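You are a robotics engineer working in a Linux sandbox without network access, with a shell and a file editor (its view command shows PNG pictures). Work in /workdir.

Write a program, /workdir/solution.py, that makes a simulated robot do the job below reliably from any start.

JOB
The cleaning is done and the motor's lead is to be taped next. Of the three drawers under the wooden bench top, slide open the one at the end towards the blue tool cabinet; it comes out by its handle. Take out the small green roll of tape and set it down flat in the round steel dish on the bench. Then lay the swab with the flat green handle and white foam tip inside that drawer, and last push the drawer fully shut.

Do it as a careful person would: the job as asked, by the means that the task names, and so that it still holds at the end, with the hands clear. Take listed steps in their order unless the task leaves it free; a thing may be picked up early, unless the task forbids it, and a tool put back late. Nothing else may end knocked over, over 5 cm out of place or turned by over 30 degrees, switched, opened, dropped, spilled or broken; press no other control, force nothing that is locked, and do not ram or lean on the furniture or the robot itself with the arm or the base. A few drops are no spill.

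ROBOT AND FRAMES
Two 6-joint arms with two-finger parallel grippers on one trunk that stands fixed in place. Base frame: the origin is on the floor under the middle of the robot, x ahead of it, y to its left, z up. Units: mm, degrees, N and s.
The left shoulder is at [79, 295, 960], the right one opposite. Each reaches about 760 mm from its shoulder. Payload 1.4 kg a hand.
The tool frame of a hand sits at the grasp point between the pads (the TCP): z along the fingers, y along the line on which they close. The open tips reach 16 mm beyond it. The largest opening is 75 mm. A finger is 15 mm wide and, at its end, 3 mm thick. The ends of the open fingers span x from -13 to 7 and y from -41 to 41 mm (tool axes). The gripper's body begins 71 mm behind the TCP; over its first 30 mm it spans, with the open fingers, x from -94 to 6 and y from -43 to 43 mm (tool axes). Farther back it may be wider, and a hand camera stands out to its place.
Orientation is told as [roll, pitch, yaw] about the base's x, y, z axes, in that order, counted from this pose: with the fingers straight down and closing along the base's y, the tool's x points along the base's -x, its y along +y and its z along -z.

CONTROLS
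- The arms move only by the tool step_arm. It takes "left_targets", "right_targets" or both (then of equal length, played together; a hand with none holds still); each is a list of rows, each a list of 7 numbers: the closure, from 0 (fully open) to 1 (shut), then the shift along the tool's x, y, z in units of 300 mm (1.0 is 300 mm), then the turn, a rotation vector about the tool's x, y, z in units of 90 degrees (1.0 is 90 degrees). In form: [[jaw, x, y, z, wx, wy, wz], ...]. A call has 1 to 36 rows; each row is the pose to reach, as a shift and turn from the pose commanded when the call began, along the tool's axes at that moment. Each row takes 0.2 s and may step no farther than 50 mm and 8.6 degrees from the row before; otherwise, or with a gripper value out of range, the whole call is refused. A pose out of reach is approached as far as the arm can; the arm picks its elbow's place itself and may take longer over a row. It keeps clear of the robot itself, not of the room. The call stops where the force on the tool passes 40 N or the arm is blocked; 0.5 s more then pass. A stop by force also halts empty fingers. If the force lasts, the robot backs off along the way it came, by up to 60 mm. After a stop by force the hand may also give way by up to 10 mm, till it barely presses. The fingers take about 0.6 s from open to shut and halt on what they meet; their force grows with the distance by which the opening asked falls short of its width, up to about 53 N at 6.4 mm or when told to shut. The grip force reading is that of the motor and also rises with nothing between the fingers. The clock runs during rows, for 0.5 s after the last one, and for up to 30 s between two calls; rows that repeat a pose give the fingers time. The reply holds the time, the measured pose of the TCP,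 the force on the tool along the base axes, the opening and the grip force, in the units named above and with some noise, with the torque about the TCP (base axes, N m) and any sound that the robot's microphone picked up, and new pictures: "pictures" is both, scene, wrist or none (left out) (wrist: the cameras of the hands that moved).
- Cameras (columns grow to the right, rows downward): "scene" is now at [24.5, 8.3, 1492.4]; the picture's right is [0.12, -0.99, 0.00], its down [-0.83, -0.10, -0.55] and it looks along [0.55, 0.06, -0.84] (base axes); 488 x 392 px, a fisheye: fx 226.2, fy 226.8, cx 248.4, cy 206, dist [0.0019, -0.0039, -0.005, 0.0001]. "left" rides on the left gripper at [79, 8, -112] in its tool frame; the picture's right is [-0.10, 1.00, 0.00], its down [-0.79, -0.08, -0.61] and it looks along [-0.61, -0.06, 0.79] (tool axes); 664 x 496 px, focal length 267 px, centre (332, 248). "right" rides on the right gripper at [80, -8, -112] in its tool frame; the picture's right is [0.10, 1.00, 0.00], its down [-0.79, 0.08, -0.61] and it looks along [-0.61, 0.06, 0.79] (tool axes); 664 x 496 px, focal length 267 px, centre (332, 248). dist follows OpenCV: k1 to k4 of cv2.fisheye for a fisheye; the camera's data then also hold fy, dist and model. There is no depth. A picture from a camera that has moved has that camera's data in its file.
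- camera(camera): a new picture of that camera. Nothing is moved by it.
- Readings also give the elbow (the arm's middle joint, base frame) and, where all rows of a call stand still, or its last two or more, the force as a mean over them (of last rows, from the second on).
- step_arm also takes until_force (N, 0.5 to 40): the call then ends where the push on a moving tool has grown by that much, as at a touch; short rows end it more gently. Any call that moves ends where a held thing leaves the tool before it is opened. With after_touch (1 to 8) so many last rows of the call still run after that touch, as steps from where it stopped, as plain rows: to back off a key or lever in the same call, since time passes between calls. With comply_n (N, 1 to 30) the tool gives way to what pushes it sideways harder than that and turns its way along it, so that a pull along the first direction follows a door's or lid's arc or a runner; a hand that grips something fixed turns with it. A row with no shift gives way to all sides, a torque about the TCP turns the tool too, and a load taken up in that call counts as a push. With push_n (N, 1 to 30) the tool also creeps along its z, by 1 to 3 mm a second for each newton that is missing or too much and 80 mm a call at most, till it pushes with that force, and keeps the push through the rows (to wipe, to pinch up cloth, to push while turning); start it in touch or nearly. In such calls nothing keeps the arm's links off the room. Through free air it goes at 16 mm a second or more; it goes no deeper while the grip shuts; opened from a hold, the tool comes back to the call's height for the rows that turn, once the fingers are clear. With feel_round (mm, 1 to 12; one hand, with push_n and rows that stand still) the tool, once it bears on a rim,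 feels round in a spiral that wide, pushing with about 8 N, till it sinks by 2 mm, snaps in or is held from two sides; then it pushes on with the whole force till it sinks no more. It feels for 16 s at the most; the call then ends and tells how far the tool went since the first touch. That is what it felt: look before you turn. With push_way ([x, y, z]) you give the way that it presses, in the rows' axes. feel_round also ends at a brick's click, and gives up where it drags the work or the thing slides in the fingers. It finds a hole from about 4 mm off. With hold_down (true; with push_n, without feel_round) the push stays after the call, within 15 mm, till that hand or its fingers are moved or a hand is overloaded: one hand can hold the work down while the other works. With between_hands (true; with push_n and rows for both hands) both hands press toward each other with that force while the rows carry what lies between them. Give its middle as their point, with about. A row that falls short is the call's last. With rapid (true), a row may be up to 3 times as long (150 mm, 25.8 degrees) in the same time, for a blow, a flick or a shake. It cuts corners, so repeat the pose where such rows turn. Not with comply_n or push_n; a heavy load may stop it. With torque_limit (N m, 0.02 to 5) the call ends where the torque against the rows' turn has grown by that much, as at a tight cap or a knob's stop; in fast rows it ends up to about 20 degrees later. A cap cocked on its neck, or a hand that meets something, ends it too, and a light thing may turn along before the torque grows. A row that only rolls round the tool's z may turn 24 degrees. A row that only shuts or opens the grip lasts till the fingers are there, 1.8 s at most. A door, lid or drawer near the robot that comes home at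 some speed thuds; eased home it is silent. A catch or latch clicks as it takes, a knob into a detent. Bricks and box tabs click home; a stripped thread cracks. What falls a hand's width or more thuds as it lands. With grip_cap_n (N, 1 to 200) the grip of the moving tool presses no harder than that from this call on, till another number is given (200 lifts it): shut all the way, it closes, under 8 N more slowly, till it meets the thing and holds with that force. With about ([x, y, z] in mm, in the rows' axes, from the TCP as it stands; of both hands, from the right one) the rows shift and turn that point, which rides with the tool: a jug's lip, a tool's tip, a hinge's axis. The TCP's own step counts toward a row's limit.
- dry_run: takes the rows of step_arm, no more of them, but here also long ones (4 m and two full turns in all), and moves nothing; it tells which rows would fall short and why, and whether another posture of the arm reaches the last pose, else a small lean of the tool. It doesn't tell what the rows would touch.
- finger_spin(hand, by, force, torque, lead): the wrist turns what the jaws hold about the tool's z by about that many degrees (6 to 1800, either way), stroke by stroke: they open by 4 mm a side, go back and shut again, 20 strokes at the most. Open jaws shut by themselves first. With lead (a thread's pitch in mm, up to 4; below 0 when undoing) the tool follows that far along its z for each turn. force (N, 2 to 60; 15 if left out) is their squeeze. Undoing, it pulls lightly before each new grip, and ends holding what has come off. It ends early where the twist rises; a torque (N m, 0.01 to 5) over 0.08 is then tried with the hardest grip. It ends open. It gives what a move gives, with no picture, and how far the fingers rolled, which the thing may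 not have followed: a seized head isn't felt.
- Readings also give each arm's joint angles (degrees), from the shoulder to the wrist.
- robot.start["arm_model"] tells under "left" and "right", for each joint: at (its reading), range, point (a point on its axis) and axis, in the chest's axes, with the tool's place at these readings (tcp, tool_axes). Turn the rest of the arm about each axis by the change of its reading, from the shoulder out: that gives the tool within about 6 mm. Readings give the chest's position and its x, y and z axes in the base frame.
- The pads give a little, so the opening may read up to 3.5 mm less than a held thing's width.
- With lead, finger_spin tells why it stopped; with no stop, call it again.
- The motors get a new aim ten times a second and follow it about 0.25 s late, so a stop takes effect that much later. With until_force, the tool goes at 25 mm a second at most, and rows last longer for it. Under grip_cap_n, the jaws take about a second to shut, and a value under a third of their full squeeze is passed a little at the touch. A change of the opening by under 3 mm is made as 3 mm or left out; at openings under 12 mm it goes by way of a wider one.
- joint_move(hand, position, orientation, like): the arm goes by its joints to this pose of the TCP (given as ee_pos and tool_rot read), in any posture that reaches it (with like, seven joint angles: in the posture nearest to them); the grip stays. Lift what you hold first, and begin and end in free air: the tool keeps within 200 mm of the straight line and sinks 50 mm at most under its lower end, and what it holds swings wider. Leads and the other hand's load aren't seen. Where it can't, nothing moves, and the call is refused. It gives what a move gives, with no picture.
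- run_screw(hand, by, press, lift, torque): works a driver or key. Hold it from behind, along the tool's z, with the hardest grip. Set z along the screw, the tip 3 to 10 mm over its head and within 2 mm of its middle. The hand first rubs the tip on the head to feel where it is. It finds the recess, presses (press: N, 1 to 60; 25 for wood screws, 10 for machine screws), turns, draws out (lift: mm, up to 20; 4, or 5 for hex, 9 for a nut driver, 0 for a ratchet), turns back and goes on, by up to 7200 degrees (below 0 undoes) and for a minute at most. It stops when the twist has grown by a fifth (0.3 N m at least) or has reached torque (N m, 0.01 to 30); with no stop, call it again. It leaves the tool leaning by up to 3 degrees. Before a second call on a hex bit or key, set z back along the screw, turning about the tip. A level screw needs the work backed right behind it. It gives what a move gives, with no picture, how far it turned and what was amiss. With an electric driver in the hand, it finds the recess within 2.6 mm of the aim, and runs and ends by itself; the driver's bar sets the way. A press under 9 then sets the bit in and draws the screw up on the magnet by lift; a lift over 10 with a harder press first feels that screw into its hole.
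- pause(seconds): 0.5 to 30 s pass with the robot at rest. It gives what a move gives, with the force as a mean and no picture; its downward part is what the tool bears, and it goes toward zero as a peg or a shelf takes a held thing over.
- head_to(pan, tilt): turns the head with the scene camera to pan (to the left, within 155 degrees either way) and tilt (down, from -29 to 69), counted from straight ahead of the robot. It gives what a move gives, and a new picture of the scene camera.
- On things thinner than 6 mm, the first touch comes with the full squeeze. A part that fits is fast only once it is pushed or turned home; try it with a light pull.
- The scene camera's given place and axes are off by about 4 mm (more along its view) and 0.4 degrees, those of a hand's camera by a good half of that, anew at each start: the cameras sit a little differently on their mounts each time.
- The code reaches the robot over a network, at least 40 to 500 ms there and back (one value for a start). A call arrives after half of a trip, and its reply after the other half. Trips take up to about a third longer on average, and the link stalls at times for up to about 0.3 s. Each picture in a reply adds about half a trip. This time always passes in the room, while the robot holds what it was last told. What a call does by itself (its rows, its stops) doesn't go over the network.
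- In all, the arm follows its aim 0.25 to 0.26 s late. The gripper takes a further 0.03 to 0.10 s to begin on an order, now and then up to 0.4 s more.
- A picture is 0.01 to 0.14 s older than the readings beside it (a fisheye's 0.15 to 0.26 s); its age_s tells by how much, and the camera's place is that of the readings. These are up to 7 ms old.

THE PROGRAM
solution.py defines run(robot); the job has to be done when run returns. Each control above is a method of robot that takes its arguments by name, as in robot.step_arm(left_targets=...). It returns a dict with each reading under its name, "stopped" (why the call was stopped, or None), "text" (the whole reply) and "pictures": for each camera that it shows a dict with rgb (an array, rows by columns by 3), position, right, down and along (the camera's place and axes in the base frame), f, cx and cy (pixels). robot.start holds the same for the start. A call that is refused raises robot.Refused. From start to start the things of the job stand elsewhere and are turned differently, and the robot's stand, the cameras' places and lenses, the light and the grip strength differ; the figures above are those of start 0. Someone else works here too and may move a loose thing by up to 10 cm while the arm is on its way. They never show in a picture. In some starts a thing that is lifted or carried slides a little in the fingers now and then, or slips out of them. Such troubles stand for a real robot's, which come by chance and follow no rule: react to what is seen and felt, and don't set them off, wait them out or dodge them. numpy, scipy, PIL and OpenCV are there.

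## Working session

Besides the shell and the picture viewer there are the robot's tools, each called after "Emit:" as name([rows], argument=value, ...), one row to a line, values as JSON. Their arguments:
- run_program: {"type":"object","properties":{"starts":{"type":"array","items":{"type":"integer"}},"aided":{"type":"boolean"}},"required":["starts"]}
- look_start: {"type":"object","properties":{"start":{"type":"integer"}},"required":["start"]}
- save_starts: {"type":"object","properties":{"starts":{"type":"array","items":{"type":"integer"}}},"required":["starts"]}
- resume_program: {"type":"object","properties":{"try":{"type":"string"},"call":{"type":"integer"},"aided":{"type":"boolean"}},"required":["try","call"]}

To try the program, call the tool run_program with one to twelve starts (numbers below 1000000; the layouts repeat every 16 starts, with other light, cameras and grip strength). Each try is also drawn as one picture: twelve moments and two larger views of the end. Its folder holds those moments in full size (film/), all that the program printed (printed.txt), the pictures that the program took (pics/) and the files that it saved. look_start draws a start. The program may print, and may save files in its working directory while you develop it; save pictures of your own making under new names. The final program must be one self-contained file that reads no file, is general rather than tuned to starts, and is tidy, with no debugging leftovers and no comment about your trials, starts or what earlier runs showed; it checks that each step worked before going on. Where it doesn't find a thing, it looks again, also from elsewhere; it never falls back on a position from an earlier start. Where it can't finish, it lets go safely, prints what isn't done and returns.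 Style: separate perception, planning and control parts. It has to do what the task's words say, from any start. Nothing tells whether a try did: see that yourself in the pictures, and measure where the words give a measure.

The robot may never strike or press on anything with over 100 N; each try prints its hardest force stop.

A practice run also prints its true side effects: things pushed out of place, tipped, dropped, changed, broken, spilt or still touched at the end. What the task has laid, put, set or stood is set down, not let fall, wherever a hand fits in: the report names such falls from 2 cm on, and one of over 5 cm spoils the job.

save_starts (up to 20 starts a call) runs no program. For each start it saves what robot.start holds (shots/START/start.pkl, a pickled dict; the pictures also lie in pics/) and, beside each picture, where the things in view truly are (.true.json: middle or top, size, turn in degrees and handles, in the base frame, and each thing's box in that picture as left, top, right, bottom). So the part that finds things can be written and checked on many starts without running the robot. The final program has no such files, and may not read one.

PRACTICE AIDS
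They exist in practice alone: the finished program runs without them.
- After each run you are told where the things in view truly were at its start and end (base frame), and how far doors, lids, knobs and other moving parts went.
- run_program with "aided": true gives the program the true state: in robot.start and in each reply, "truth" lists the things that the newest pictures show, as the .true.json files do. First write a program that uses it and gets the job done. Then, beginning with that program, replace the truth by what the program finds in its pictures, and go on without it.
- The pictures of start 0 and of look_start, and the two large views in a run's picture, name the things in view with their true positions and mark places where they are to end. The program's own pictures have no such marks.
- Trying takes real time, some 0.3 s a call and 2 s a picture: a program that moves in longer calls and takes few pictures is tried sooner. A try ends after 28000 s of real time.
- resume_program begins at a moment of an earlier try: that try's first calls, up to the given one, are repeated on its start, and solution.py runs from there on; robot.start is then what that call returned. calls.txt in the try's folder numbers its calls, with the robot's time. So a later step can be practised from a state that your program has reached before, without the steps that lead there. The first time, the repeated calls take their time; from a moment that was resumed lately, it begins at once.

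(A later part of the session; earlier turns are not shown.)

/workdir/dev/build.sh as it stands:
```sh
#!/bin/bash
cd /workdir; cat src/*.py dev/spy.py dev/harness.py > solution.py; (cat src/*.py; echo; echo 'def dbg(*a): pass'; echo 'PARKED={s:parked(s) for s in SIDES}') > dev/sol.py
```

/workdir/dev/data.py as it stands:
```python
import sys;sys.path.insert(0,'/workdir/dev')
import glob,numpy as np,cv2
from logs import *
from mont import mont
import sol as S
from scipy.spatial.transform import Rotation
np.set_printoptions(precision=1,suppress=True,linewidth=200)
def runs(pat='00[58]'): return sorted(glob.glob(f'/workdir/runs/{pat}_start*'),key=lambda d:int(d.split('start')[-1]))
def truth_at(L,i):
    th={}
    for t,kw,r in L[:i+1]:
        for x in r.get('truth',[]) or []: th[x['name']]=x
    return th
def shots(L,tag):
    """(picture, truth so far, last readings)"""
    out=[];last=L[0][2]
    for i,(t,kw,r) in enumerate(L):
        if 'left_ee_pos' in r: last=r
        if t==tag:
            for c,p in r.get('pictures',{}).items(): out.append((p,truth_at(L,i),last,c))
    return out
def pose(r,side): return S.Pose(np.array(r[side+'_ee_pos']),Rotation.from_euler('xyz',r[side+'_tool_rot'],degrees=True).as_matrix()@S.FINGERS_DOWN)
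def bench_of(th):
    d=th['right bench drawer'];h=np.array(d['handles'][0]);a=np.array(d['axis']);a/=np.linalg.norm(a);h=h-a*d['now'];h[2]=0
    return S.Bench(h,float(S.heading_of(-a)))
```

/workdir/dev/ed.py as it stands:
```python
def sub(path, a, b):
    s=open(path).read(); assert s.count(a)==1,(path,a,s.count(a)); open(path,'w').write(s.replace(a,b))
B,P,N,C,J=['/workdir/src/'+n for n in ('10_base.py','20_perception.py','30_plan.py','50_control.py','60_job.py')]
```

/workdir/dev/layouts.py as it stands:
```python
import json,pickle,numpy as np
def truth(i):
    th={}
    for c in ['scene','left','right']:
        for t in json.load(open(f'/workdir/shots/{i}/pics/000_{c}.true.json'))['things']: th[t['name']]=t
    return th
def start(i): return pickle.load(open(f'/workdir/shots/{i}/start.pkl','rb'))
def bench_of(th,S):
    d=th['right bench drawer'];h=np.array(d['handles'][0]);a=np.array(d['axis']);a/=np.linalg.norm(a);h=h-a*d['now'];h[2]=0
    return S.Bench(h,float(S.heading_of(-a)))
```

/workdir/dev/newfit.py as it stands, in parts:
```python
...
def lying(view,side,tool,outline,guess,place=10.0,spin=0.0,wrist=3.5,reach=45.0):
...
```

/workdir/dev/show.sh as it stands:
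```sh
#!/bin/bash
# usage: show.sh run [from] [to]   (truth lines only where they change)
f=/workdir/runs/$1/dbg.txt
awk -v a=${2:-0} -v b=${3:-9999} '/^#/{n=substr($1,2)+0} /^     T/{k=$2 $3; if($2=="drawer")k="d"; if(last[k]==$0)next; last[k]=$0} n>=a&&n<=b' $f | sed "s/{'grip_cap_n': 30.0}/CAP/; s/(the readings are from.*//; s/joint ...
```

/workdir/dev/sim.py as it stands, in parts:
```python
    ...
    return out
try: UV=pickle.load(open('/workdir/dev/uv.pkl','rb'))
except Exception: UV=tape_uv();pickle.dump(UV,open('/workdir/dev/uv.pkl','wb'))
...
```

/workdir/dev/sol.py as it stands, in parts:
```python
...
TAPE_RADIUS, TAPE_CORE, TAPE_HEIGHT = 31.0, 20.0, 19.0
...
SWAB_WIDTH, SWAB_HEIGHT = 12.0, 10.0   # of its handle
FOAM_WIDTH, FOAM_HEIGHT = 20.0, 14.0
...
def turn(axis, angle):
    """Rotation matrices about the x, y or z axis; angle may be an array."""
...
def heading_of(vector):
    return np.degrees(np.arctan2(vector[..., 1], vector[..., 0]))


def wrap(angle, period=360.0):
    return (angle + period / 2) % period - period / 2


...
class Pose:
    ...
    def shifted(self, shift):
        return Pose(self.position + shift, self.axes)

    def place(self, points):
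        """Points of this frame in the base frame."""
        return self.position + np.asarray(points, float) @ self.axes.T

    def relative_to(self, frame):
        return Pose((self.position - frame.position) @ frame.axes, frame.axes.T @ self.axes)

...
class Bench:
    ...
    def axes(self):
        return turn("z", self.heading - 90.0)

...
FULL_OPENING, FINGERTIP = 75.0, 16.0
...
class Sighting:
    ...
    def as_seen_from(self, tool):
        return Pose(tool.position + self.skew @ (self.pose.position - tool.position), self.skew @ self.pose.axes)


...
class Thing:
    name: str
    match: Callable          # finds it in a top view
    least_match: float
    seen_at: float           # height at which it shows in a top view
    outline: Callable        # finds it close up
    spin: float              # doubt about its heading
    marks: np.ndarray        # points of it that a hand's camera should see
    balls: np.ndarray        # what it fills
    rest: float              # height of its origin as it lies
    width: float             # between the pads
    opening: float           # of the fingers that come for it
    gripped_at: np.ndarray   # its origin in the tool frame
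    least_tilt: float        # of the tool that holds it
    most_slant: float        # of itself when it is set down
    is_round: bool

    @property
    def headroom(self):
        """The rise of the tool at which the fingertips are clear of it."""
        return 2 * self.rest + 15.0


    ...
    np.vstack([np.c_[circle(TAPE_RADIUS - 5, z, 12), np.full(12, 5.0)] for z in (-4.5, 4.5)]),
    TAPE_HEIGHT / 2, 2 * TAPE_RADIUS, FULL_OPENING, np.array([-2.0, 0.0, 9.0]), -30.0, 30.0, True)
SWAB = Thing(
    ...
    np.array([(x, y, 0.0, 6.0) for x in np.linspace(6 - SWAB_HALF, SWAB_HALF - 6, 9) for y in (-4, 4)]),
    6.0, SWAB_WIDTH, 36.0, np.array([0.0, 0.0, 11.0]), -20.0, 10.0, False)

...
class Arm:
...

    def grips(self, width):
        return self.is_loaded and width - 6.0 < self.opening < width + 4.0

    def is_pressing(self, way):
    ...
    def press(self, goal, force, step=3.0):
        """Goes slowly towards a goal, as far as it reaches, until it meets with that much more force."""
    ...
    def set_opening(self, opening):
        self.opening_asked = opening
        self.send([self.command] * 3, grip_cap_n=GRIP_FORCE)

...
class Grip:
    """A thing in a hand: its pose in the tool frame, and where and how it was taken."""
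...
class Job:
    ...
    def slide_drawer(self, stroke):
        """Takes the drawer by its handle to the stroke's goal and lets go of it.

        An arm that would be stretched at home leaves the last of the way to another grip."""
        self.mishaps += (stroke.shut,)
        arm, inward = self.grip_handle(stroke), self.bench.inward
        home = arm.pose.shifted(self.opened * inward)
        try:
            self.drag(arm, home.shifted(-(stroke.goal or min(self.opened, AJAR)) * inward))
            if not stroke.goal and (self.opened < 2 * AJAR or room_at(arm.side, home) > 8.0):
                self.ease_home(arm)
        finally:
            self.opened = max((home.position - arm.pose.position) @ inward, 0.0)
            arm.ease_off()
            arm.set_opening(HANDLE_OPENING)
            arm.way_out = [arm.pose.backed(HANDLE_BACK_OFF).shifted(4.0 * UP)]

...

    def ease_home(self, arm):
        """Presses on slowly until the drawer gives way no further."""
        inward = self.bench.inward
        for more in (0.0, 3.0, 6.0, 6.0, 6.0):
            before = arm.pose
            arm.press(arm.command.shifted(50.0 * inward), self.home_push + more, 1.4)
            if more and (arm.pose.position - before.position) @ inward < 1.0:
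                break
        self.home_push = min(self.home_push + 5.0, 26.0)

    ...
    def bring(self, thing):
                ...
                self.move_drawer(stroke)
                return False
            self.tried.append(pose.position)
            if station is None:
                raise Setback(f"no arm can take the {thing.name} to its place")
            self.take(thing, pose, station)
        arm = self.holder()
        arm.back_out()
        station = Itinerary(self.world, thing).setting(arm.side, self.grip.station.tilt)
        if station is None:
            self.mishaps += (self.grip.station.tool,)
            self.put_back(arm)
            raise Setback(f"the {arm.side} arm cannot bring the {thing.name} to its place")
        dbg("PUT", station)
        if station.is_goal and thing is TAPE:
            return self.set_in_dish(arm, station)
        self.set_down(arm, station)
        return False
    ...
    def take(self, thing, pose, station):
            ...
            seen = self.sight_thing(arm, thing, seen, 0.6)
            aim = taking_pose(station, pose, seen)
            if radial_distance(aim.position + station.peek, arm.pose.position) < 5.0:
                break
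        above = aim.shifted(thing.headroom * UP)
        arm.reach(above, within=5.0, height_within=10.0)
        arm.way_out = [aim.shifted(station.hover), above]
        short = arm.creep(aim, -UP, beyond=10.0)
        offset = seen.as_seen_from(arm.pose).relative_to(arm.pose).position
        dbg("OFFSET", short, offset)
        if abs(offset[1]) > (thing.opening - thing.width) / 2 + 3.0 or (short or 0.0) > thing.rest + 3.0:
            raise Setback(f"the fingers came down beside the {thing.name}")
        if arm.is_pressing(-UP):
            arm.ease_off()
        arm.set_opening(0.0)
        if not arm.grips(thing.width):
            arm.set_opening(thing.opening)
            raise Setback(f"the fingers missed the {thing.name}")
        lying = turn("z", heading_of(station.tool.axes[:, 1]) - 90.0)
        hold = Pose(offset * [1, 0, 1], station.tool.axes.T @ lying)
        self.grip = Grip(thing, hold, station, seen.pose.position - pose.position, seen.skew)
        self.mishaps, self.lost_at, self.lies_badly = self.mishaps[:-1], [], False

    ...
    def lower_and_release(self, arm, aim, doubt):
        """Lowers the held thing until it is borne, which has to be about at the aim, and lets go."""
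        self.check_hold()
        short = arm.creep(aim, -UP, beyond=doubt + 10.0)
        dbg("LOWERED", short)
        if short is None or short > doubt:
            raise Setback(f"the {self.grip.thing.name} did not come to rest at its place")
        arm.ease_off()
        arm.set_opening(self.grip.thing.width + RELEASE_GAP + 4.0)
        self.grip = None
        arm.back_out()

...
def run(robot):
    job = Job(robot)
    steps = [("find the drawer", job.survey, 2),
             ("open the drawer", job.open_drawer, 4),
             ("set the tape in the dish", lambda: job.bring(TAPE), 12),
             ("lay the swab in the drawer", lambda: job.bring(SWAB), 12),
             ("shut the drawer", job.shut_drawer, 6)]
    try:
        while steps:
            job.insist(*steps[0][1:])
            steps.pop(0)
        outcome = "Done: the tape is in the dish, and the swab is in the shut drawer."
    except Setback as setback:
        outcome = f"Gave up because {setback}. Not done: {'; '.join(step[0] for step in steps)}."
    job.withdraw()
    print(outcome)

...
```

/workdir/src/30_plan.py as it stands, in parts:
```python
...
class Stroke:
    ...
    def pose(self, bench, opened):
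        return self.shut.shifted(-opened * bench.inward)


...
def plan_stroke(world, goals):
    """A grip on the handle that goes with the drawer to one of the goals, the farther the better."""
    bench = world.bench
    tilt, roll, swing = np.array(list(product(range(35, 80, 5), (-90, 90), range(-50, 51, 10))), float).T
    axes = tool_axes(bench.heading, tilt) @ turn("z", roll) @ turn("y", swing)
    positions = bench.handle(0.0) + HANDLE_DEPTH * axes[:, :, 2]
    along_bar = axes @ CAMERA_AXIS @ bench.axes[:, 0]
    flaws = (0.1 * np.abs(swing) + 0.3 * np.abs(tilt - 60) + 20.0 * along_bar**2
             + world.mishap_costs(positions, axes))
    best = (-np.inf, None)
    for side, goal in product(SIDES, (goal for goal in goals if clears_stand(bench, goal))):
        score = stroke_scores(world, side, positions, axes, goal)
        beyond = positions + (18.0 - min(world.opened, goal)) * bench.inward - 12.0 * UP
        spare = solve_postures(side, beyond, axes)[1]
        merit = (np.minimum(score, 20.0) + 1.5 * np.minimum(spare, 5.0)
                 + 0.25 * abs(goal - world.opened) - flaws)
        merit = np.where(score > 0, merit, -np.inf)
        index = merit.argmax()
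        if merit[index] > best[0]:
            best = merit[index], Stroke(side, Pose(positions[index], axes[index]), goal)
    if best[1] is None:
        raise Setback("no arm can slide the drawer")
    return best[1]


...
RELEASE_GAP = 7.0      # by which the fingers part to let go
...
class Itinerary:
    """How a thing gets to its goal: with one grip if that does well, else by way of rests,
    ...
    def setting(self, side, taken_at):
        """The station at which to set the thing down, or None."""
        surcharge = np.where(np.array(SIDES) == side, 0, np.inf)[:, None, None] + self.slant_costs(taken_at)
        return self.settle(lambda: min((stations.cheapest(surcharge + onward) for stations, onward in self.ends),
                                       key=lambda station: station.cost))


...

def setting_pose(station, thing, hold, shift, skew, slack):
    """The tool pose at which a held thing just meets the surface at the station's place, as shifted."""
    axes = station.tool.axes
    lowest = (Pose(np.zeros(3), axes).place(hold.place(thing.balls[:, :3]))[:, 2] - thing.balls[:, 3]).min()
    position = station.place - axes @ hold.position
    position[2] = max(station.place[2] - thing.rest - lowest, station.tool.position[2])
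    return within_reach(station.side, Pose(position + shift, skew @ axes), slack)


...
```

```bash
cd /workdir && cat > /tmp/e4.py <<'EOF'
import sys; sys.path.insert(0,'/workdir/dev')
from ed import *
sub(J,'''                self.ease_home(arm)
''','''                self.ease_home(arm, home)
''')
sub(J,'''    def ease_home(self, arm):
        """Presses on slowly until the drawer gives way no further."""
        inward = self.bench.inward
        for more in (0.0, 3.0, 6.0, 6.0, 6.0):
            before = arm.pose
            arm.press(arm.command.shifted(50.0 * inward), self.home_push + more, 1.4)
            if more and (arm.pose.position - before.position) @ inward < 1.0:
                break
''','''    def ease_home(self, arm, home):
        """Presses on slowly, and harder each time, until the drawer is about home and stands still."""
        inward = self.bench.inward
        for more in (0.0, 3.0, 6.0, 9.0, 12.0, 15.0):
            before = arm.pose
            arm.press(arm.command.shifted(50.0 * inward), min(self.home_push + more, 32.0), 1.4)
            gained, left = np.diff([before.position, arm.pose.position, home.position], axis=0) @ inward
            if more and gained < 1.0 and left < 10.0:
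                break
''')
sub(J,'''job.shut_drawer, 6)''','''job.shut_drawer, 8)''')
sub(N,'''1.5 * np.minimum(spare, 5.0)''','''(1.5 if goal else 3.0) * np.minimum(spare, 5.0)''')
# off-centre grips
sub(J,'''        offset = seen.as_seen_from(arm.pose).relative_to(arm.pose).position
''','''        spot = (station.place - pose.position) @ pose.axes
        offset = seen.as_seen_from(arm.pose).relative_to(arm.pose).place(spot)
''')
sub(J,'''        if not arm.grips(thing.width):
''','''        if not arm.grips(thing.width, thing.widest):
''')
sub(J,'''        lying = turn("z", heading_of(station.tool.axes[:, 1]) - 90.0)
        hold = Pose(offset * [1, 0, 1], station.tool.axes.T @ lying)
        self.grip = Grip(thing, hold, station, seen.pose.position - pose.position, seen.skew)
''','''        lying = straightened(pose, station)
        hold = Pose(offset * [1, 0, 1], np.eye(3))
        hold = lying.relative_to(Pose(station.place - station.tool.axes @ (offset * [1, 0, 1]), station.tool.axes))
        self.grip = Grip(thing, hold, replace(station, place=lying.position),
                         seen.pose.position - pose.position, seen.skew)
''')
sub(J,'''        hold = Pose(offset * [1, 0, 1], np.eye(3))
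''','')
sub(N,'''def setting_pose(''','''def straightened(pose, station):
    """The pose of a thing once the pads have turned it straight about the station's place."""
    spin = turn("z", wrap(heading_of(station.tool.axes[:, 1]) - heading_of(pose.axes[:, 1]), 180.0))
    return Pose(station.place + spin @ (pose.position - station.place), spin @ pose.axes)


def setting_pose(''')
sub(C,'''    def grips(self, width):
        return self.is_loaded and width - 6.0 < self.opening < width + 4.0
''','''    def grips(self, width, widest=None):
        return self.is_loaded and width - 6.0 < self.opening < (widest or width) + 4.0
''')
sub(J,'''        arm.set_opening(self.grip.thing.width + RELEASE_GAP + 4.0)
''','''        arm.set_opening(max(self.grip.thing.width, arm.opening) + RELEASE_GAP + 4.0)
''')
sub(J,'''        station = Itinerary(self.world, thing).setting(arm.side, self.grip.station.tilt)
''','''        held = thing if thing.is_round else replace(thing, gripped_at=self.grip.hold.position)
        station = Itinerary(self.world, held).setting(arm.side, self.grip.station.tilt)
''')
sub(P,'''    width: float             # between the pads
''','''    width: float             # between the pads
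    widest: float            # the same at its widest
''')
sub(P,'''TAPE_HEIGHT / 2, 2 * TAPE_RADIUS, FULL_OPENING,''','''TAPE_HEIGHT / 2, 2 * TAPE_RADIUS, 2 * TAPE_RADIUS, FULL_OPENING,''')
sub(P,'''6.0, SWAB_WIDTH, 36.0,''','''6.0, SWAB_WIDTH, FOAM_WIDTH, 44.0,''')
EOF
python3 /tmp/e4.py && dev/build.sh && cd dev && (OMP_NUM_THREADS=1 python3 sim.py 0 1 2 3 4 5 6 7 > /tmp/a.txt & OMP_NUM_THREADS=1 python3 sim.py 8 9 10 11 12 13 14 15 > /tmp/b.txt; wait; cat /tmp/a.txt /tmp/b.txt)
```

```text
0 l310.0
    tape: [l t30 r584 z684 roll9 room37 hov70/34 a25 f13 > l t40 r633 z818 roll4 room26 hov70/70] c14 (g9) 1s
    swab: [l t30 r405 z817 roll53 room122 hov70/27 a59 f40 > l t30 r594 z684 roll9 room26 hov70/27] c8 (g3) 11s  shut l0.0
1 l310.0
    tape: [l t25 r271 z685 roll-80 room69 hov70/34 a18 f8 > l t50 r689 z817 roll-4 room9 hov70/66] c42 (g26) 6s
    swab: [l t5 r468 z817 roll-39 room41 hov70/27 a74 f40 > l t5 r293 z684 roll0 room99 hov70/27] c4 (g1) 8s  shut l0.0
2 l290.0
    tape: [r t20 r506 z685 roll-43 room62 hov70/34 a18 f13 > r t45 r656 z818 roll-5 room23 hov70/70] c27 (g12) 1s
    swab: [r t15 r520 z817 roll-26 room25 hov70/27 a76 f40 > r t15 r519 z685 roll31 room36 hov70/27] c6 (g2) 11s  shut l0.0
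3 r310.0
    tape: [l t40 r651 z684 roll-0 room10 hov70/34 a7 f9 > l t35 r599 z819 roll-5 room39 hov70/70] c28 (g7) 1s
    swab: [l t35 r376 z817 roll61 room109 hov70/27 a47 f40 > l t35 r621 z684 roll15 room16 hov70/27] c13 (g2) 8s  shut r0.0
4 l310.0
    tape: [l t35 r605 z684 roll-4 room36 hov70/34 a19 f14 > l t55 r698 z821 roll-0 room17 hov70/58] c47 (g36) 7s
    swab: [l t50 r654 z815 roll-25 room22 hov70/27 a20 f40 > l t45 r624 z683 roll36 room20 hov70/27] c28 (g3) 8s  shut l0.0
5 l310.0
    tape: [r t25 r520 z685 roll-70 room38 hov90/34 a7 f4 > r t40 r628 z818 roll-0 room31 hov70/70] c30 (g9) 1s
    swab: [r t5 r423 z817 roll-32 room69 hov70/27 a71 f40 > r t5 r492 z684 roll29 room24 hov70/27] c7 (g1) 10s  shut l0.0
6 l310.0
    tape: [l t-5 r480 z686 roll-63 room29 hov110/34 a23 f17 > l t0 r358 z820 roll5 room73 hov110/110] c7 (g3) 3s
    swab: [l t10 r316 z817 roll26 room107 hov70/27 a50 f40 > l t10 r507 z685 roll-3 room29 hov70/27] c5 (g2) 6s  shut l0.0
7 l310.0
    tape: (c105.18384586241682 slide r324.0) [r t35 r573 z684 roll60 room15 hov110/34 a12 f1 > r t35 r511 z684 roll90 room27 hov110/34] c99 [l t40 r619 z684 roll32 room19 hov110/34 a7 f5 > l t40 r635 z818 roll-9 room22 hov70/70] c30 (g10) 26s
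    swab: [l t20 r527 z817 roll-44 room31 hov70/27 a73 f40 > l t20 r635 z689 roll86 room28 hov70/27] c24 (g6) 6s  shut l0.0
8 l270.0
    tape: [r t0 r404 z686 roll53 room106 hov70/34 a24 f14 > r t0 r508 z818 roll99 room26 hov70/34] c68 [r t50 r508 z815 roll-28 room114 hov70/34 a26 f23 > r t60 r712 z833 roll-4 room17 hov70/42] c51 (g44) 23s
    swab: [r t0 r469 z817 roll-78 room48 hov70/27 a73 f40 > r t0 r442 z684 roll7 room49 hov70/27] c4 (g2) 12s  shut l0.0
9 r310.0
    tape: [r t35 r543 z684 roll37 room74 hov70/34 a19 f17 > r t45 r658 z816 roll-1 room22 hov70/34] c53 [l t45 r498 z816 roll-2 room121 hov70/34 a27 f12 > l t50 r678 z817 roll15 room11 hov70/66] c29 (g24) 7s
    swab: [l t5 r469 z817 roll18 room36 hov70/27 a75 f40 > l t5 r459 z817 roll-56 room55 hov70/27] c35 [r t45 r659 z816 roll2 room21 hov70/27 a67 f40 > r t40 r578 z684 roll30 room61 hov70/27] c18 (g4) 14s  shut r0.0
10 l310.0
    tape: [l t50 r666 z682 roll-5 room25 hov70/34 a10 f8 > l t50 r682 z817 roll13 room9 hov70/66] c38 (g26) 6s
    swab: [l t40 r558 z816 roll66 room22 hov70/27 a35 f40 > l t35 r594 z684 roll9 room46 hov70/27] c17 (g3) 8s  shut l0.0
11 l290.0
    tape: [r t-5 r415 z686 roll33 room68 hov110/110 a21 f3 > r t0 r440 z818 roll5 room44 hov70/34] c44 [r t45 r440 z816 roll5 room90 hov70/34 a31 f40 > r t45 r648 z818 roll-1 room31 hov70/70] c16 (g12) 8s
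    swab: [r t35 r620 z817 roll-8 room17 hov70/27 a47 f40 > r t30 r519 z684 roll31 room90 hov70/27] c29 (g2) 10s  shut l0.0
12 l290.0
    tape: [r t20 r502 z685 roll-81 room41 hov70/34 a18 f9 > r t40 r640 z818 roll-1 room19 hov70/70] c22 (g10) 2s
    swab: [r t30 r505 z817 roll-19 room104 hov70/27 a59 f40 > r t30 r586 z684 roll34 room20 hov70/27] c10 (g1) 10s  shut l0.0
13 l310.0
    tape: [r t20 r512 z685 roll-28 room63 hov70/34 a18 f15 > r t30 r595 z819 roll2 room21 hov70/70] c12 (g5) 1s
    swab: [r t5 r431 z817 roll-51 room66 hov70/27 a71 f40 > r t5 r492 z684 roll29 room24 hov70/27] c7 (g1) 9s  shut l0.0
14 l290.0
    tape: [r t25 r453 z685 roll-85 room62 hov70/34 a7 f6 > r t45 r671 z818 roll-2 room9 hov70/70] c41 (g19) 4s
    swab: [r t15 r509 z817 roll-26 room36 hov70/27 a75 f40 > r t15 r519 z685 roll31 room36 hov70/27] c6 (g2) 10s  shut l0.0
15 l310.0
    tape: [r t-5 r403 z686 roll13 room70 hov70/34 a26 f14 > r t-5 r374 z819 roll-5 room54 hov70/34] c65 [r t50 r374 z815 roll-5 room47 hov70/34 a26 f40 > r t60 r714 z833 roll0 room16 hov70/42] c50 (g44) 24s
    swab: [r t20 r531 z817 roll-36 room30 hov70/27 a76 f40 > r t20 r482 z685 roll-1 room97 hov70/27] c8 (g2) 8s  shut l0.0
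```

Emit:
run_program(starts=[107,119,103,3,18,25,135,151,137,139,132,136], aided=true)

```text
start 107: the program ran to its end; ended at 448 s after 154 calls; force stops 0; side effects: none; picture: runs/019_start107/film.png
truly, at the start (base frame, mm): right bench drawer middle [678.0, -113.0, 691.0], slid to 0.0 (shut 0.0, open 330.0); steel parts dish middle [690.0, -147.0, 813.0], turned -177.0 degrees; foam swab middle [627.0, -16.0, 806.0], turned -133.0 degrees; felt oiler middle [624.0, -335.0, 807.0], turned -132.0 degrees
truly, at the end (base frame, mm): right bench drawer middle [678.0, -113.0, 691.0], slid to 0.1 (shut 0.0, open 330.0); insulating tape middle [695.0, -146.0, 813.0], turned 116.0 degrees; steel parts dish middle [690.0, -147.0, 813.0], turned -177.0 degrees
truly, parts that move: right bench drawer slides from 0 (shut) to 330 (open) mm: 0 at the start, 0 to 299.4 on the way, 0.1 at the end; middle bench drawer slides from 0 (shut) to 330 (open) mm: 0 at the start, 0 to 0 on the way, 0 at the end
setback #67: the tape is not where it was
Done: the tape is in the dish, and the swab is in the shut drawer.

start 119: the program ran to its end; ended at 874 s after 250 calls; force stops 0; side effects: none; picture: runs/019_start119/film.png
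truly, at the start (base frame, mm): right bench drawer middle [821.0, 183.0, 691.0], slid to 0.0 (shut 0.0, open 330.0); steel parts dish middle [693.0, 357.0, 813.0], turned 142.0 degrees; foam swab middle [573.0, 418.0, 806.0], turned -123.0 degrees; sponge middle [449.0, 803.0, 816.0]; star screwdriver middle [637.0, 544.0, 813.0], turned 45.0 degrees; middle bench drawer middle [523.0, 481.0, 691.0], slid to 0.0 (shut 0.0, open 330.0); left bench drawer middle [225.0, 778.0, 691.0], slid to 0.0 (shut 0.0, open 330.0)
truly, at the end (base frame, mm): right bench drawer middle [597.0, -41.0, 691.0], slid to 316.5 (shut 0.0, open 330.0); insulating tape middle [621.0, -163.0, 677.0], turned -43.0 degrees; steel parts dish middle [693.0, 357.0, 813.0], turned 142.0 degrees; foam swab middle [573.0, 418.0, 806.0], turned -123.0 degrees; right bench drawer inside top [618.0, -19.0, 667.0], turned -45.0 degrees
truly, parts that move: right bench drawer slides from 0 (shut) to 330 (open) mm: 0 at the start, 0 to 317.2 on the way, 316.5 at the end; middle bench drawer slides from 0 (shut) to 330 (open) mm: 0 at the start, 0 to 0 on the way, 0 at the end; left bench drawer slides from 0 (shut) to 330 (open) mm: 0 at the start, 0 to 0 on the way, 0 at the end; motor pulley turns from 0 (shut) to 360 (open) degrees: -0 at the start, -0 to -0 on the way, -0 at the end
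setback #49: the tape is not where it was
setback #55: the tape is not where it was
setback #70: no arm can take the tape to its place
setback #83: no arm can take the tape to its place
setback #107: the tape is not where it was
setback #130: no arm can take the tape to its place
setback #154: the tape is not where it was
setback #177: no arm can take the tape to its place
setback #201: the tape is not where it was
setback #224: no arm can take the tape to its place
setback #248: the tape is not where it was
setback #248: the tape is not where it was
Gave up because the tape is not where it was. Not done: set the tape in the dish; lay the swab in the drawer; shut the drawer.

start 103: the program ran to its end; ended at 471 s after 180 calls; force stops 0; side effects: none; picture: runs/019_start103/film.png
truly, at the start (base frame, mm): right bench drawer middle [821.0, 183.0, 691.0], slid to 0.0 (shut 0.0, open 330.0); steel parts dish middle [693.0, 357.0, 813.0], turned 142.0 degrees; foam swab middle [573.0, 418.0, 806.0], turned -123.0 degrees
truly, at the end (base frame, mm): right bench drawer middle [821.0, 183.0, 691.0], slid to -0.0 (shut 0.0, open 330.0); insulating tape middle [695.0, 356.0, 813.0], turned 93.0 degrees; steel parts dish middle [693.0, 357.0, 813.0], turned 142.0 degrees
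truly, parts that move: right bench drawer slides from 0 (shut) to 330 (open) mm: 0 at the start, 0 to 330 on the way, -0 at the end; middle bench drawer slides from 0 (shut) to 330 (open) mm: 0 at the start, 0 to 0 on the way, 0 at the end; motor pulley turns from 0 (shut) to 360 (open) degrees: -0 at the start, -0 to -0 on the way, -0 at the end; left bench drawer slides from 0 (shut) to 330 (open) mm: 0 at the start, 0 to 0 on the way, 0 at the end; tester power switch turns from -12 (shut) to 12 (open) degrees: -12 at the start, -12 to -12 on the way, -12 at the end; volts dial turns from 0 (shut) to 240 (open) degrees: 0 at the start, 0 to 0 on the way, 0 at the end
setback #47: the fingers came down beside the tape
Done: the tape is in the dish, and the swab is in the shut drawer.

start 3: the program ran to its end; ended at 348 s after 152 calls; force stops 0; side effects: none; picture: runs/019_start3/film.png
truly, at the start (base frame, mm): right bench drawer middle [715.0, 147.0, 691.0], slid to 0.0 (shut 0.0, open 330.0); steel parts dish middle [651.0, 396.0, 813.0], turned -54.0 degrees; foam swab middle [430.0, 235.0, 806.0], turned 114.0 degrees; star screwdriver middle [531.0, 509.0, 813.0], turned 45.0 degrees; middle bench drawer middle [417.0, 445.0, 691.0], slid to 0.0 (shut 0.0, open 330.0); sponge middle [343.0, 767.0, 816.0]; left bench drawer middle [119.0, 743.0, 691.0], slid to 0.0 (shut 0.0, open 330.0); motor lead middle [576.0, 723.0, 803.0]
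truly, at the end (base frame, mm): right bench drawer middle [715.0, 147.0, 691.0], slid to -0.0 (shut 0.0, open 330.0); insulating tape middle [656.0, 397.0, 813.0], turned -39.0 degrees; steel parts dish middle [651.0, 396.0, 813.0], turned -54.0 degrees; foam swab middle [746.0, 141.0, 674.0], turned 75.0 degrees; left bench drawer middle [119.0, 743.0, 691.0], slid to 0.0 (shut 0.0, open 330.0)
truly, parts that move: right bench drawer slides from 0 (shut) to 330 (open) mm: 0 at the start, 0 to 308.6 on the way, -0 at the end; middle bench drawer slides from 0 (shut) to 330 (open) mm: 0 at the start, 0 to 0 on the way, 0 at the end; left bench drawer slides from 0 (shut) to 330 (open) mm: 0 at the start, 0 to 0 on the way, 0 at the end; motor pulley turns from 0 (shut) to 360 (open) degrees: -0 at the start, -0 to -0 on the way, -0 at the end; volts dial turns from 0 (shut) to 240 (open) degrees: 0 at the start, 0 to 0 on the way, 0 at the end
Done: the tape is in the dish, and the swab is in the shut drawer.

start 18: the program ran to its end; ended at 298 s after 122 calls; force stops 0; side effects: none; picture: runs/019_start18/film.png
truly, at the start (base frame, mm): right bench drawer middle [678.0, -114.0, 691.0], slid to 0.0 (shut 0.0, open 330.0); steel parts dish middle [660.0, -36.0, 813.0], turned -147.0 degrees; foam swab middle [565.0, -174.0, 806.0], turned 41.0 degrees
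truly, at the end (base frame, mm): right bench drawer middle [678.0, -113.0, 691.0], slid to 0.4 (shut 0.0, open 330.0); insulating tape middle [655.0, -39.0, 813.0], turned 176.0 degrees; steel parts dish middle [660.0, -36.0, 813.0], turned -147.0 degrees
truly, parts that move: right bench drawer slides from 0 (shut) to 330 (open) mm: 0 at the start, 0 to 304.9 on the way, 0.4 at the end; middle bench drawer slides from 0 (shut) to 330 (open) mm: 0 at the start, 0 to 0 on the way, 0 at the end
Done: the tape is in the dish, and the swab is in the shut drawer.

start 25: the program ran to its end; ended at 409 s after 170 calls; force stops 0; side effects: none; picture: runs/019_start25/film.png
truly, at the start (base frame, mm): right bench drawer middle [821.0, 41.0, 691.0], slid to 0.0 (shut 0.0, open 330.0); foam swab middle [525.0, 237.0, 806.0], turned 153.0 degrees
truly, at the end (base frame, mm): right bench drawer middle [821.0, 41.0, 691.0], slid to -0.0 (shut 0.0, open 330.0); insulating tape middle [730.0, 168.0, 813.0], turned -43.0 degrees; steel parts dish middle [726.0, 167.0, 813.0], turned 41.0 degrees; foam swab middle [862.0, -68.0, 674.0], turned 136.0 degrees
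truly, parts that move: right bench drawer slides from 0 (shut) to 330 (open) mm: 0 at the start, 0 to 304.9 on the way, -0 at the end; middle bench drawer slides from 0 (shut) to 330 (open) mm: 0 at the start, 0 to 0 on the way, 0 at the end; left bench drawer slides from 0 (shut) to 330 (open) mm: 0 at the start, 0 to 0 on the way, 0 at the end
Done: the tape is in the dish, and the swab is in the shut drawer.

start 135: the program ran to its end; ended at 554 s after 207 calls; force stops 0; side effects: none; picture: runs/019_start135/film.png
truly, at the start (base frame, mm): right bench drawer middle [821.0, 183.0, 691.0], slid to 0.0 (shut 0.0, open 330.0); steel parts dish middle [693.0, 357.0, 813.0], turned 142.0 degrees; foam swab middle [573.0, 418.0, 806.0], turned -123.0 degrees
truly, at the end (base frame, mm): right bench drawer middle [821.0, 183.0, 691.0], slid to 0.0 (shut 0.0, open 330.0); insulating tape middle [697.0, 355.0, 813.0], turned 61.0 degrees; steel parts dish middle [693.0, 357.0, 813.0], turned 142.0 degrees
truly, parts that move: right bench drawer slides from 0 (shut) to 330 (open) mm: 0 at the start, 0 to 326.5 on the way, 0 at the end; middle bench drawer slides from 0 (shut) to 330 (open) mm: 0 at the start, 0 to 0 on the way, 0 at the end; motor pulley turns from 0 (shut) to 360 (open) degrees: -0 at the start, -0 to -0 on the way, -0 at the end; left bench drawer slides from 0 (shut) to 330 (open) mm: 0 at the start, 0 to 0 on the way, 0 at the end; tester power switch turns from -12 (shut) to 12 (open) degrees: -12 at the start, -12 to -12 on the way, -12 at the end; volts dial turns from 0 (shut) to 240 (open) degrees: 0 at the start, 0 to 0 on the way, 0 at the end
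setback #80: the tape is not where it was
Done: the tape is in the dish, and the swab is in the shut drawer.

start 151: the program ran to its end; ended at 552 s after 216 calls; force stops 0; side effects: none; picture: runs/019_start151/film.png
truly, at the start (base frame, mm): right bench drawer middle [821.0, 183.0, 691.0], slid to 0.0 (shut 0.0, open 330.0); steel parts dish middle [693.0, 357.0, 813.0], turned 142.0 degrees; foam swab middle [573.0, 418.0, 806.0], turned -123.0 degrees
truly, at the end (base frame, mm): right bench drawer middle [821.0, 183.0, 691.0], slid to 0.0 (shut 0.0, open 330.0); insulating tape middle [699.0, 356.0, 813.0], turned 2.0 degrees; steel parts dish middle [698.0, 358.0, 813.0], turned 142.0 degrees
truly, parts that move: right bench drawer slides from 0 (shut) to 330 (open) mm: 0 at the start, 0 to 329.2 on the way, 0 at the end; middle bench drawer slides from 0 (shut) to 330 (open) mm: 0 at the start, 0 to 0 on the way, 0 at the end; motor pulley turns from 0 (shut) to 360 (open) degrees: -0 at the start, -0 to -0 on the way, -0 at the end; left bench drawer slides from 0 (shut) to 330 (open) mm: 0 at the start, 0 to 0 on the way, 0 at the end; tester power switch turns from -12 (shut) to 12 (open) degrees: -12 at the start, -12 to -12 on the way, -12 at the end; volts dial turns from 0 (shut) to 240 (open) degrees: 0 at the start, 0 to 0 on the way, 0 at the end
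Done: the tape is in the dish, and the swab is in the shut drawer.

start 137: the program ran to its end; ended at 476 s after 177 calls; force stops 0; side effects: none; picture: runs/019_start137/film.png
truly, at the start (base frame, mm): right bench drawer middle [821.0, 41.0, 691.0], slid to 0.0 (shut 0.0, open 330.0); steel parts dish middle [725.0, 167.0, 813.0], turned 41.0 degrees; foam swab middle [525.0, 237.0, 806.0], turned 153.0 degrees; sponge middle [449.0, 661.0, 816.0]; left bench drawer middle [225.0, 637.0, 691.0], slid to 0.0 (shut 0.0, open 330.0); motor lead plug middle [583.0, 547.0, 806.0], turned 135.0 degrees; star screwdriver middle [637.0, 403.0, 813.0], turned 45.0 degrees; middle bench drawer middle [523.0, 339.0, 691.0], slid to 0.0 (shut 0.0, open 330.0)
truly, at the end (base frame, mm): right bench drawer middle [821.0, 41.0, 691.0], slid to 0.0 (shut 0.0, open 330.0); insulating tape middle [729.0, 165.0, 813.0], turned -35.0 degrees; steel parts dish middle [726.0, 167.0, 813.0], turned 41.0 degrees; foam swab middle [858.0, -66.0, 674.0], turned 151.0 degrees
truly, parts that move: right bench drawer slides from 0 (shut) to 330 (open) mm: 0 at the start, 0 to 304.8 on the way, 0 at the end; left bench drawer slides from 0 (shut) to 330 (open) mm: 0 at the start, 0 to 0 on the way, 0 at the end; middle bench drawer slides from 0 (shut) to 330 (open) mm: 0 at the start, 0 to 0 on the way, 0 at the end
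setback #64: the left arm was stopped on its way
Done: the tape is in the dish, and the swab is in the shut drawer.

start 139: the program ran to its end; ended at 393 s after 151 calls; force stops 0; side effects: none; picture: runs/019_start139/film.png
truly, at the start (base frame, mm): right bench drawer middle [678.0, -114.0, 691.0], slid to 0.0 (shut 0.0, open 330.0); steel parts dish middle [690.0, -147.0, 813.0], turned -177.0 degrees; foam swab middle [627.0, -17.0, 806.0], turned -133.0 degrees; felt oiler middle [623.0, -335.0, 807.0], turned -132.0 degrees
truly, at the end (base frame, mm): right bench drawer middle [677.0, -113.0, 691.0], slid to 0.8 (shut 0.0, open 330.0); insulating tape middle [692.0, -149.0, 813.0], turned 74.0 degrees; steel parts dish middle [690.0, -147.0, 813.0], turned -177.0 degrees
truly, parts that move: right bench drawer slides from 0 (shut) to 330 (open) mm: 0 at the start, 0 to 301.9 on the way, 0.8 at the end; middle bench drawer slides from 0 (shut) to 330 (open) mm: 0 at the start, 0 to 0 on the way, 0 at the end
Done: the tape is in the dish, and the swab is in the shut drawer.

start 132: the program ran to its end; ended at 316 s after 123 calls; force stops 0; side effects: none; picture: runs/019_start132/film.png
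truly, at the start (base frame, mm): right bench drawer middle [750.0, 254.0, 691.0], slid to 0.0 (shut 0.0, open 330.0); steel parts dish middle [744.0, 482.0, 813.0], turned -162.0 degrees; foam swab middle [708.0, 209.0, 806.0], turned 34.0 degrees; middle bench drawer middle [452.0, 551.0, 691.0], slid to 0.0 (shut 0.0, open 330.0)
truly, at the end (base frame, mm): right bench drawer middle [750.0, 254.0, 691.0], slid to -0.0 (shut 0.0, open 330.0); insulating tape middle [738.0, 479.0, 813.0], turned -27.0 degrees; steel parts dish middle [744.0, 482.0, 813.0], turned -162.0 degrees
truly, parts that move: right bench drawer slides from 0 (shut) to 330 (open) mm: 0 at the start, 0 to 296.7 on the way, -0 at the end; middle bench drawer slides from 0 (shut) to 330 (open) mm: 0 at the start, 0 to 0 on the way, 0 at the end; left bench drawer slides from 0 (shut) to 330 (open) mm: 0 at the start, 0 to 0 on the way, 0 at the end
Done: the tape is in the dish, and the swab is in the shut drawer.

start 136: the program ran to its end; ended at 403 s after 161 calls; force stops 0; side effects: none; picture: runs/019_start136/film.png
truly, at the start (base frame, mm): right bench drawer middle [678.0, -184.0, 691.0], slid to 0.0 (shut 0.0, open 330.0); steel parts dish middle [775.0, -199.0, 813.0], turned 61.0 degrees; foam swab middle [515.0, -187.0, 806.0], turned -83.0 degrees
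truly, at the end (base frame, mm): right bench drawer middle [678.0, -184.0, 691.0], slid to 0.0 (shut 0.0, open 330.0); insulating tape middle [761.0, -206.0, 813.0], turned 109.0 degrees; steel parts dish middle [774.0, -201.0, 813.0], turned 62.0 degrees
truly, parts that move: right bench drawer slides from 0 (shut) to 330 (open) mm: 0 at the start, 0 to 303.4 on the way, 0 at the end; middle bench drawer slides from 0 (shut) to 330 (open) mm: 0 at the start, 0 to 0 on the way, 0 at the end
setback #41: the right arm was stopped on its way
Done: the tape is in the dish, and the swab is in the shut drawer.
```

```bash
cd /workdir; dev/show.sh 019_start119 20 112 | grep -v "T swab\|T dish" | cut -c1-190
```

```text
#20 t=45.4 l n=3 p=[699.2 45.0 703.6] F=[-4.9 0.4 3.2] o=10.0 g=33.7 CAP  
#21 t=47.6 l n=8 p=[627.2 -29.7 705.3] F=[11.3 -5.9 -9.1] o=9.9 g=32.1   
     T drawer 98.6
#22 t=49.8 l n=8 p=[554.6 -101.8 705.3] F=[-1.0 7.1 2.8] o=9.9 g=32.4   
     T drawer 198.7
#23 t=51.8 l n=7 p=[489.0 -166.4 706.3] F=[-4.5 12.9 5.2] o=9.9 g=31.9   
     T drawer 289.5
#24 t=52.5 l n=1 p=[488.9 -166.9 706.1] F=[-5.0 14.7 7.8] o=9.9 g=32.1   
     T drawer 289.6
#25 t=53.3 l n=1 p=[488.9 -167.1 705.7] F=[2.2 0.3 3.1] o=9.9 g=32.3   
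#26 t=54.3 l n=2 p=[490.1 -165.0 706.8] F=[5.7 -8.2 -3.3] o=9.9 g=32.3   
#27 t=55.6 l n=3 p=[489.3 -164.4 704.8] F=[0.3 -0.3 -0.7] o=43.9 g=0.0 CAP  
#28 t=57.0 l n=4 p=[449.1 -160.9 720.6] F=[4.7 -8.8 -6.4] o=43.9 g=0.2   
#29 t=64.9 l n=36 p=[385.0 656.4 992.0] F=[7.6 4.6 2.5] o=43.9 g=0.0   
#30 t=69.2 l n=18 p=[-124.4 518.6 1006.4] F=[-3.6 6.0 3.2] o=43.9 g=0.1   
#31 head_to {'pan': 10.361401003406751 'tilt': 55.0} 
     T tape [640.0 -144.0 677.0] -43.0 0
OPENED 292.66
LOCATED tape [ 654.  -135.2  677. ] 0.0 [704.8 369.3 800. ]
STROKE right 324.0
#32 t=90.7 r n=30 p=[504.2 -190.1 733.5] F=[-4.5 -0.3 4.3] o=75.0 g=0.1   
#33 t=91.6 r n=2 p=[494.5 -187.1 721.8] F=[0.3 0.0 2.8] o=75.0 g=0.1   
#34 camera {'camera': 'right'} 
   fit front_outline 0.85 0.99 [ 0.6  0.7  0.2 -1.2  0.1 -0.9  0.   0.  -0.4]
HANDLE [-14.  -10.4   0.1] [1.9 2.4 0.9]
#35 t=94.6 r n=1 p=[473.0 -184.7 718.4] F=[1.7 -1.0 -3.3] o=43.9 g=0.2   
#36 t=95.5 r n=1 p=[477.5 -184.6 724.6] F=[-0.2 0.0 -3.3] o=43.9 g=0.0   
#37 t=96.5 r n=2 p=[486.7 -168.0 714.2] F=[-2.5 -0.7 3.4] o=43.9 g=0.2   
#38 t=97.2 r n=1 p=[482.2 -167.8 711.8] F=[2.3 0.8 -3.2] o=43.9 g=0.0   
#39 t=99.8 r n=10 p=[493.1 -151.1 704.0] F=[-3.6 -1.5 3.0] o=43.9 g=0.0 {'until_force': 16.0}  
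     T drawer 289.5
#40 t=102.9 r n=3 p=[493.9 -150.5 698.8] F=[-0.1 -1.2 0.1] o=8.6 g=29.6 CAP  
     T drawer 289.4
#41 t=104.1 r n=3 p=[474.8 -172.2 699.5] F=[3.9 2.6 -5.0] o=8.6 g=29.9   
     T drawer 317.1
     T tape [620.0 -163.0 677.0] -43.0 0
#42 t=104.8 r n=1 p=[474.5 -171.2 699.1] F=[-3.0 0.8 2.1] o=8.6 g=29.7   
     T drawer 317.2
#43 t=106.2 r n=3 p=[474.5 -171.6 698.5] F=[0.0 -0.1 0.2] o=43.6 g=0.0 CAP  
     T drawer 316.5
     T tape [621.0 -163.0 677.0] -43.0 0
#44 t=107.6 r n=4 p=[461.1 -204.6 722.3] F=[2.4 -0.5 -4.1] o=43.6 g=0.0   
#45 t=117.5 r n=36 p=[-120.2 -520.5 1003.6] F=[0.3 1.0 -1.2] o=43.6 g=0.0   
#46 head_to {'pan': 10.361401003406751 'tilt': 55.0} 
OPENED 319.54
LOCATED tape [ 634. -156.  677.] 0.0 [705.1 368.7 800. ]
TAKE right t25.0 h30 [ 629.1 -158.8  684.6] hov[  0.   0. 110.] peek110 goal=False q=[ 13.1  84.6  33.6  37.7   7.1 -15.4]
#47 t=133.5 r n=25 p=[435.3 -208.6 939.2] F=[-8.0 -1.8 -2.4] o=74.6 g=0.1   
#48 t=135.9 r n=9 p=[631.6 -155.5 800.6] F=[9.8 3.4 0.1] o=74.6 g=0.2   
#49 camera {'camera': 'right'} 
   fit tape_outline 0.05 0.1 [-0.3  0.9  0.1 -1.2 -0.4 -0.4  0.   0.   0. ]
   fit tape_outline 0.08 0.13 [-0.3  0.4  0.  -0.9 -0.5 -0.4  0.3 -1.4  0. ]
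SETBACK the tape is not where it was
#50 t=148.8 r n=32 p=[-58.3 -570.1 1013.1] F=[2.6 4.4 -2.0] o=74.6 g=0.2   
#51 t=150.0 r n=3 p=[-119.9 -518.0 1003.0] F=[2.2 3.6 -2.3] o=74.6 g=0.0   
#52 head_to {'pan': 10.361401003406751 'tilt': 55.0} 
OPENED 319.54
LOCATED tape [ 634.8 -156.1  677. ] 0.0 [705.3 368.7 800. ]
TAKE right t25.0 h30 [ 629.9 -158.9  684.6] hov[  0.   0. 110.] peek110 goal=False q=[ 13.   85.1  32.6  38.2   7.1 -15.5]
#53 t=166.5 r n=25 p=[438.6 -210.8 936.4] F=[-7.8 -0.8 -2.5] o=74.6 g=0.1   
#54 t=168.9 r n=9 p=[629.9 -157.6 806.0] F=[0.6 0.4 1.5] o=74.6 g=0.1   
#55 camera {'camera': 'right'} 
   fit tape_outline 0.05 0.09 [-0.5  0.8 -0.3 -0.9 -1.1 -0.1  0.   0.   0. ]
   fit tape_outline 0.04 0.09 [-0.1  0.7  0.1 -1.  -0.3 -0.1  0.6 -0.4  0. ]
SETBACK the tape is not where it was
#56 t=181.4 r n=31 p=[-57.0 -570.5 1009.2] F=[1.4 -0.7 1.1] o=74.6 g=0.0   
#57 t=182.6 r n=3 p=[-121.1 -518.6 1003.4] F=[3.5 2.6 -4.0] o=74.6 g=0.1   
#58 head_to {'pan': 10.361401003406751 'tilt': 55.0} 
OPENED 319.54
#59 head_to {'pan': 45.361401003406755 'tilt': 55.0} 
#60 head_to {'pan': -24.63859899659325 'tilt': 55.0} 
#61 t=190.1 l n=8 p=[60.5 582.9 1007.0] F=[-0.8 -0.5 -1.1] o=43.9 g=0.1   
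#62 t=192.3 r n=8 p=[60.1 -581.5 1004.2] F=[-0.9 3.3 -2.5] o=74.6 g=0.0   
#63 head_to {'pan': 10.361401003406751 'tilt': 55.0} 
#64 t=196.2 l n=8 p=[-120.0 517.0 1007.2] F=[2.6 -3.2 -2.1] o=43.9 g=0.0   
#65 t=198.4 r n=8 p=[-120.5 -517.6 1002.5] F=[2.9 4.0 -3.3] o=74.6 g=0.0   
#66 t=204.1 r n=22 p=[331.2 -218.6 1003.1] F=[-4.0 -2.5 -3.2] o=74.6 g=0.1   
#67 t=206.3 r n=8 p=[520.0 -116.6 917.2] F=[0.2 0.7 1.0] o=74.6 g=0.0   
#68 camera {'camera': 'right'} 
LOCATED tape [ 604.3 -162.8  677. ] 0.0 [705.  368.8 800. ]
#69 t=215.3 r n=27 p=[-53.1 -568.0 1008.9] F=[1.7 3.9 -2.7] o=74.6 g=0.3   
#70 t=216.5 r n=3 p=[-121.3 -518.9 1004.1] F=[3.7 3.5 -1.9] o=74.6 g=0.0   
SETBACK no arm can take the tape to its place
#71 head_to {'pan': 10.361401003406751 'tilt': 55.0} 
OPENED 319.54
#72 head_to {'pan': 45.361401003406755 'tilt': 55.0} 
#73 head_to {'pan': -24.63859899659325 'tilt': 55.0} 
#74 t=232.2 l n=8 p=[59.8 581.1 1005.0] F=[-0.6 -3.7 -2.1] o=43.9 g=0.0   
#75 t=234.4 r n=8 p=[57.8 -583.9 1004.3] F=[-0.5 1.6 0.3] o=74.6 g=0.1   
#76 head_to {'pan': 10.361401003406751 'tilt': 55.0} 
#77 t=238.4 l n=8 p=[-119.9 517.5 1005.5] F=[2.8 -1.6 -1.1] o=43.9 g=0.0   
#78 t=240.7 r n=8 p=[-121.3 -517.6 1004.4] F=[4.8 5.0 -4.0] o=74.6 g=0.1   
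#79 t=246.4 r n=22 p=[331.7 -219.3 1002.0] F=[-5.5 -2.3 -2.6] o=74.6 g=0.1   
#80 t=248.6 r n=8 p=[516.2 -117.5 915.4] F=[-9.4 -3.5 -2.9] o=74.6 g=0.0   
#81 camera {'camera': 'right'} 
LOCATED tape [ 604.  -163.7  677. ] 0.0 [705.4 368.6 800. ]
#82 t=258.1 r n=27 p=[-54.9 -569.7 1009.0] F=[0.8 2.7 -2.1] o=74.6 g=0.1   
#83 t=259.3 r n=3 p=[-120.3 -519.3 1003.3] F=[1.3 1.7 -1.3] o=74.6 g=0.0   
SETBACK no arm can take the tape to its place
#84 head_to {'pan': 10.361401003406751 'tilt': 55.0} 
OPENED 319.54
#85 head_to {'pan': 45.361401003406755 'tilt': 55.0} 
#86 head_to {'pan': -24.63859899659325 'tilt': 55.0} 
#87 t=275.3 l n=8 p=[61.0 582.2 1007.0] F=[-0.1 -3.6 -2.2] o=43.9 g=0.1   
#88 t=277.5 r n=8 p=[59.3 -582.8 1002.4] F=[-0.6 1.7 -0.2] o=74.6 g=0.1   
#89 head_to {'pan': 10.361401003406751 'tilt': 55.0} 
#90 t=281.4 l n=8 p=[-119.4 515.5 1005.6] F=[5.6 -4.7 -4.3] o=43.9 g=0.1   
#91 t=283.6 r n=8 p=[-120.7 -516.3 1003.4] F=[2.6 3.6 -2.9] o=74.6 g=0.0   
#92 t=289.3 r n=22 p=[332.9 -218.5 1002.0] F=[0.5 -0.7 -1.2] o=74.6 g=0.0   
#93 t=291.5 r n=8 p=[515.5 -118.6 916.6] F=[-8.4 -2.5 -1.2] o=74.6 g=0.0   
#94 camera {'camera': 'right'} 
#95 t=301.2 r n=27 p=[-56.0 -567.5 1008.6] F=[-1.4 -0.1 -0.3] o=74.6 g=0.1   
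#96 t=302.4 r n=3 p=[-121.9 -518.2 1003.7] F=[3.9 4.1 -3.7] o=74.6 g=0.0   
#97 t=310.9 l n=36 p=[709.4 210.2 925.4] F=[-10.9 2.3 -0.9] o=43.9 g=0.1   
#98 t=311.7 l n=1 p=[709.8 197.5 921.3] F=[-11.1 3.0 -1.6] o=43.9 g=0.2   
#99 camera {'camera': 'left'} 
#100 t=319.8 l n=36 p=[-118.6 532.6 1004.8] F=[-2.3 4.3 2.5] o=43.9 g=0.0   
#101 t=320.6 l n=1 p=[-122.0 518.6 1005.3] F=[-2.9 3.9 2.3] o=43.9 g=0.1   
#102 t=327.6 l n=29 p=[602.1 371.0 922.0] F=[-3.8 0.4 0.4] o=43.9 g=0.0   
#103 camera {'camera': 'left'} 
LOCATED tape [ 634.4 -155.2  677. ] 0.0 [705.3 368.5 800. ]
#104 t=334.6 l n=29 p=[-119.5 518.9 1001.8] F=[-1.1 0.8 -1.3] o=43.9 g=0.0   
TAKE right t25.0 h30 [ 629.5 -158.   684.6] hov[  0.   0. 110.] peek110 goal=False q=[ 13.1  85.   32.8  38.1   7.  -15.4]
#105 t=348.6 r n=25 p=[436.8 -210.2 935.2] F=[-6.9 -1.7 -1.6] o=74.6 g=0.1   
#106 t=351.0 r n=9 p=[631.7 -156.1 801.5] F=[10.1 2.5 -1.1] o=74.6 g=0.0   
#107 camera {'camera': 'right'} 
   fit tape_outline 0.04 0.1 [-1.   0.9 -0.6 -0.5 -1.5 -0.4  0.   0.   0. ]
   fit tape_outline 0.06 0.12 [-0.6  0.5 -0.3 -0.4 -0.6 -1.   0.3 -1.2  0. ]
SETBACK the tape is not where it was
#108 t=366.3 r n=32 p=[-59.7 -570.6 1009.9] F=[3.3 5.0 -4.7] o=74.6 g=0.1   
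#109 t=367.5 r n=3 p=[-122.7 -519.7 1001.9] F=[1.4 -0.2 -0.9] o=74.6 g=0.0   
#110 head_to {'pan': 10.361401003406751 'tilt': 55.0} 
OPENED 319.54
#111 head_to {'pan': 45.361401003406755 'tilt': 55.0} 
#112 head_to {'pan': -24.63859899659325 'tilt': 55.0} 
```

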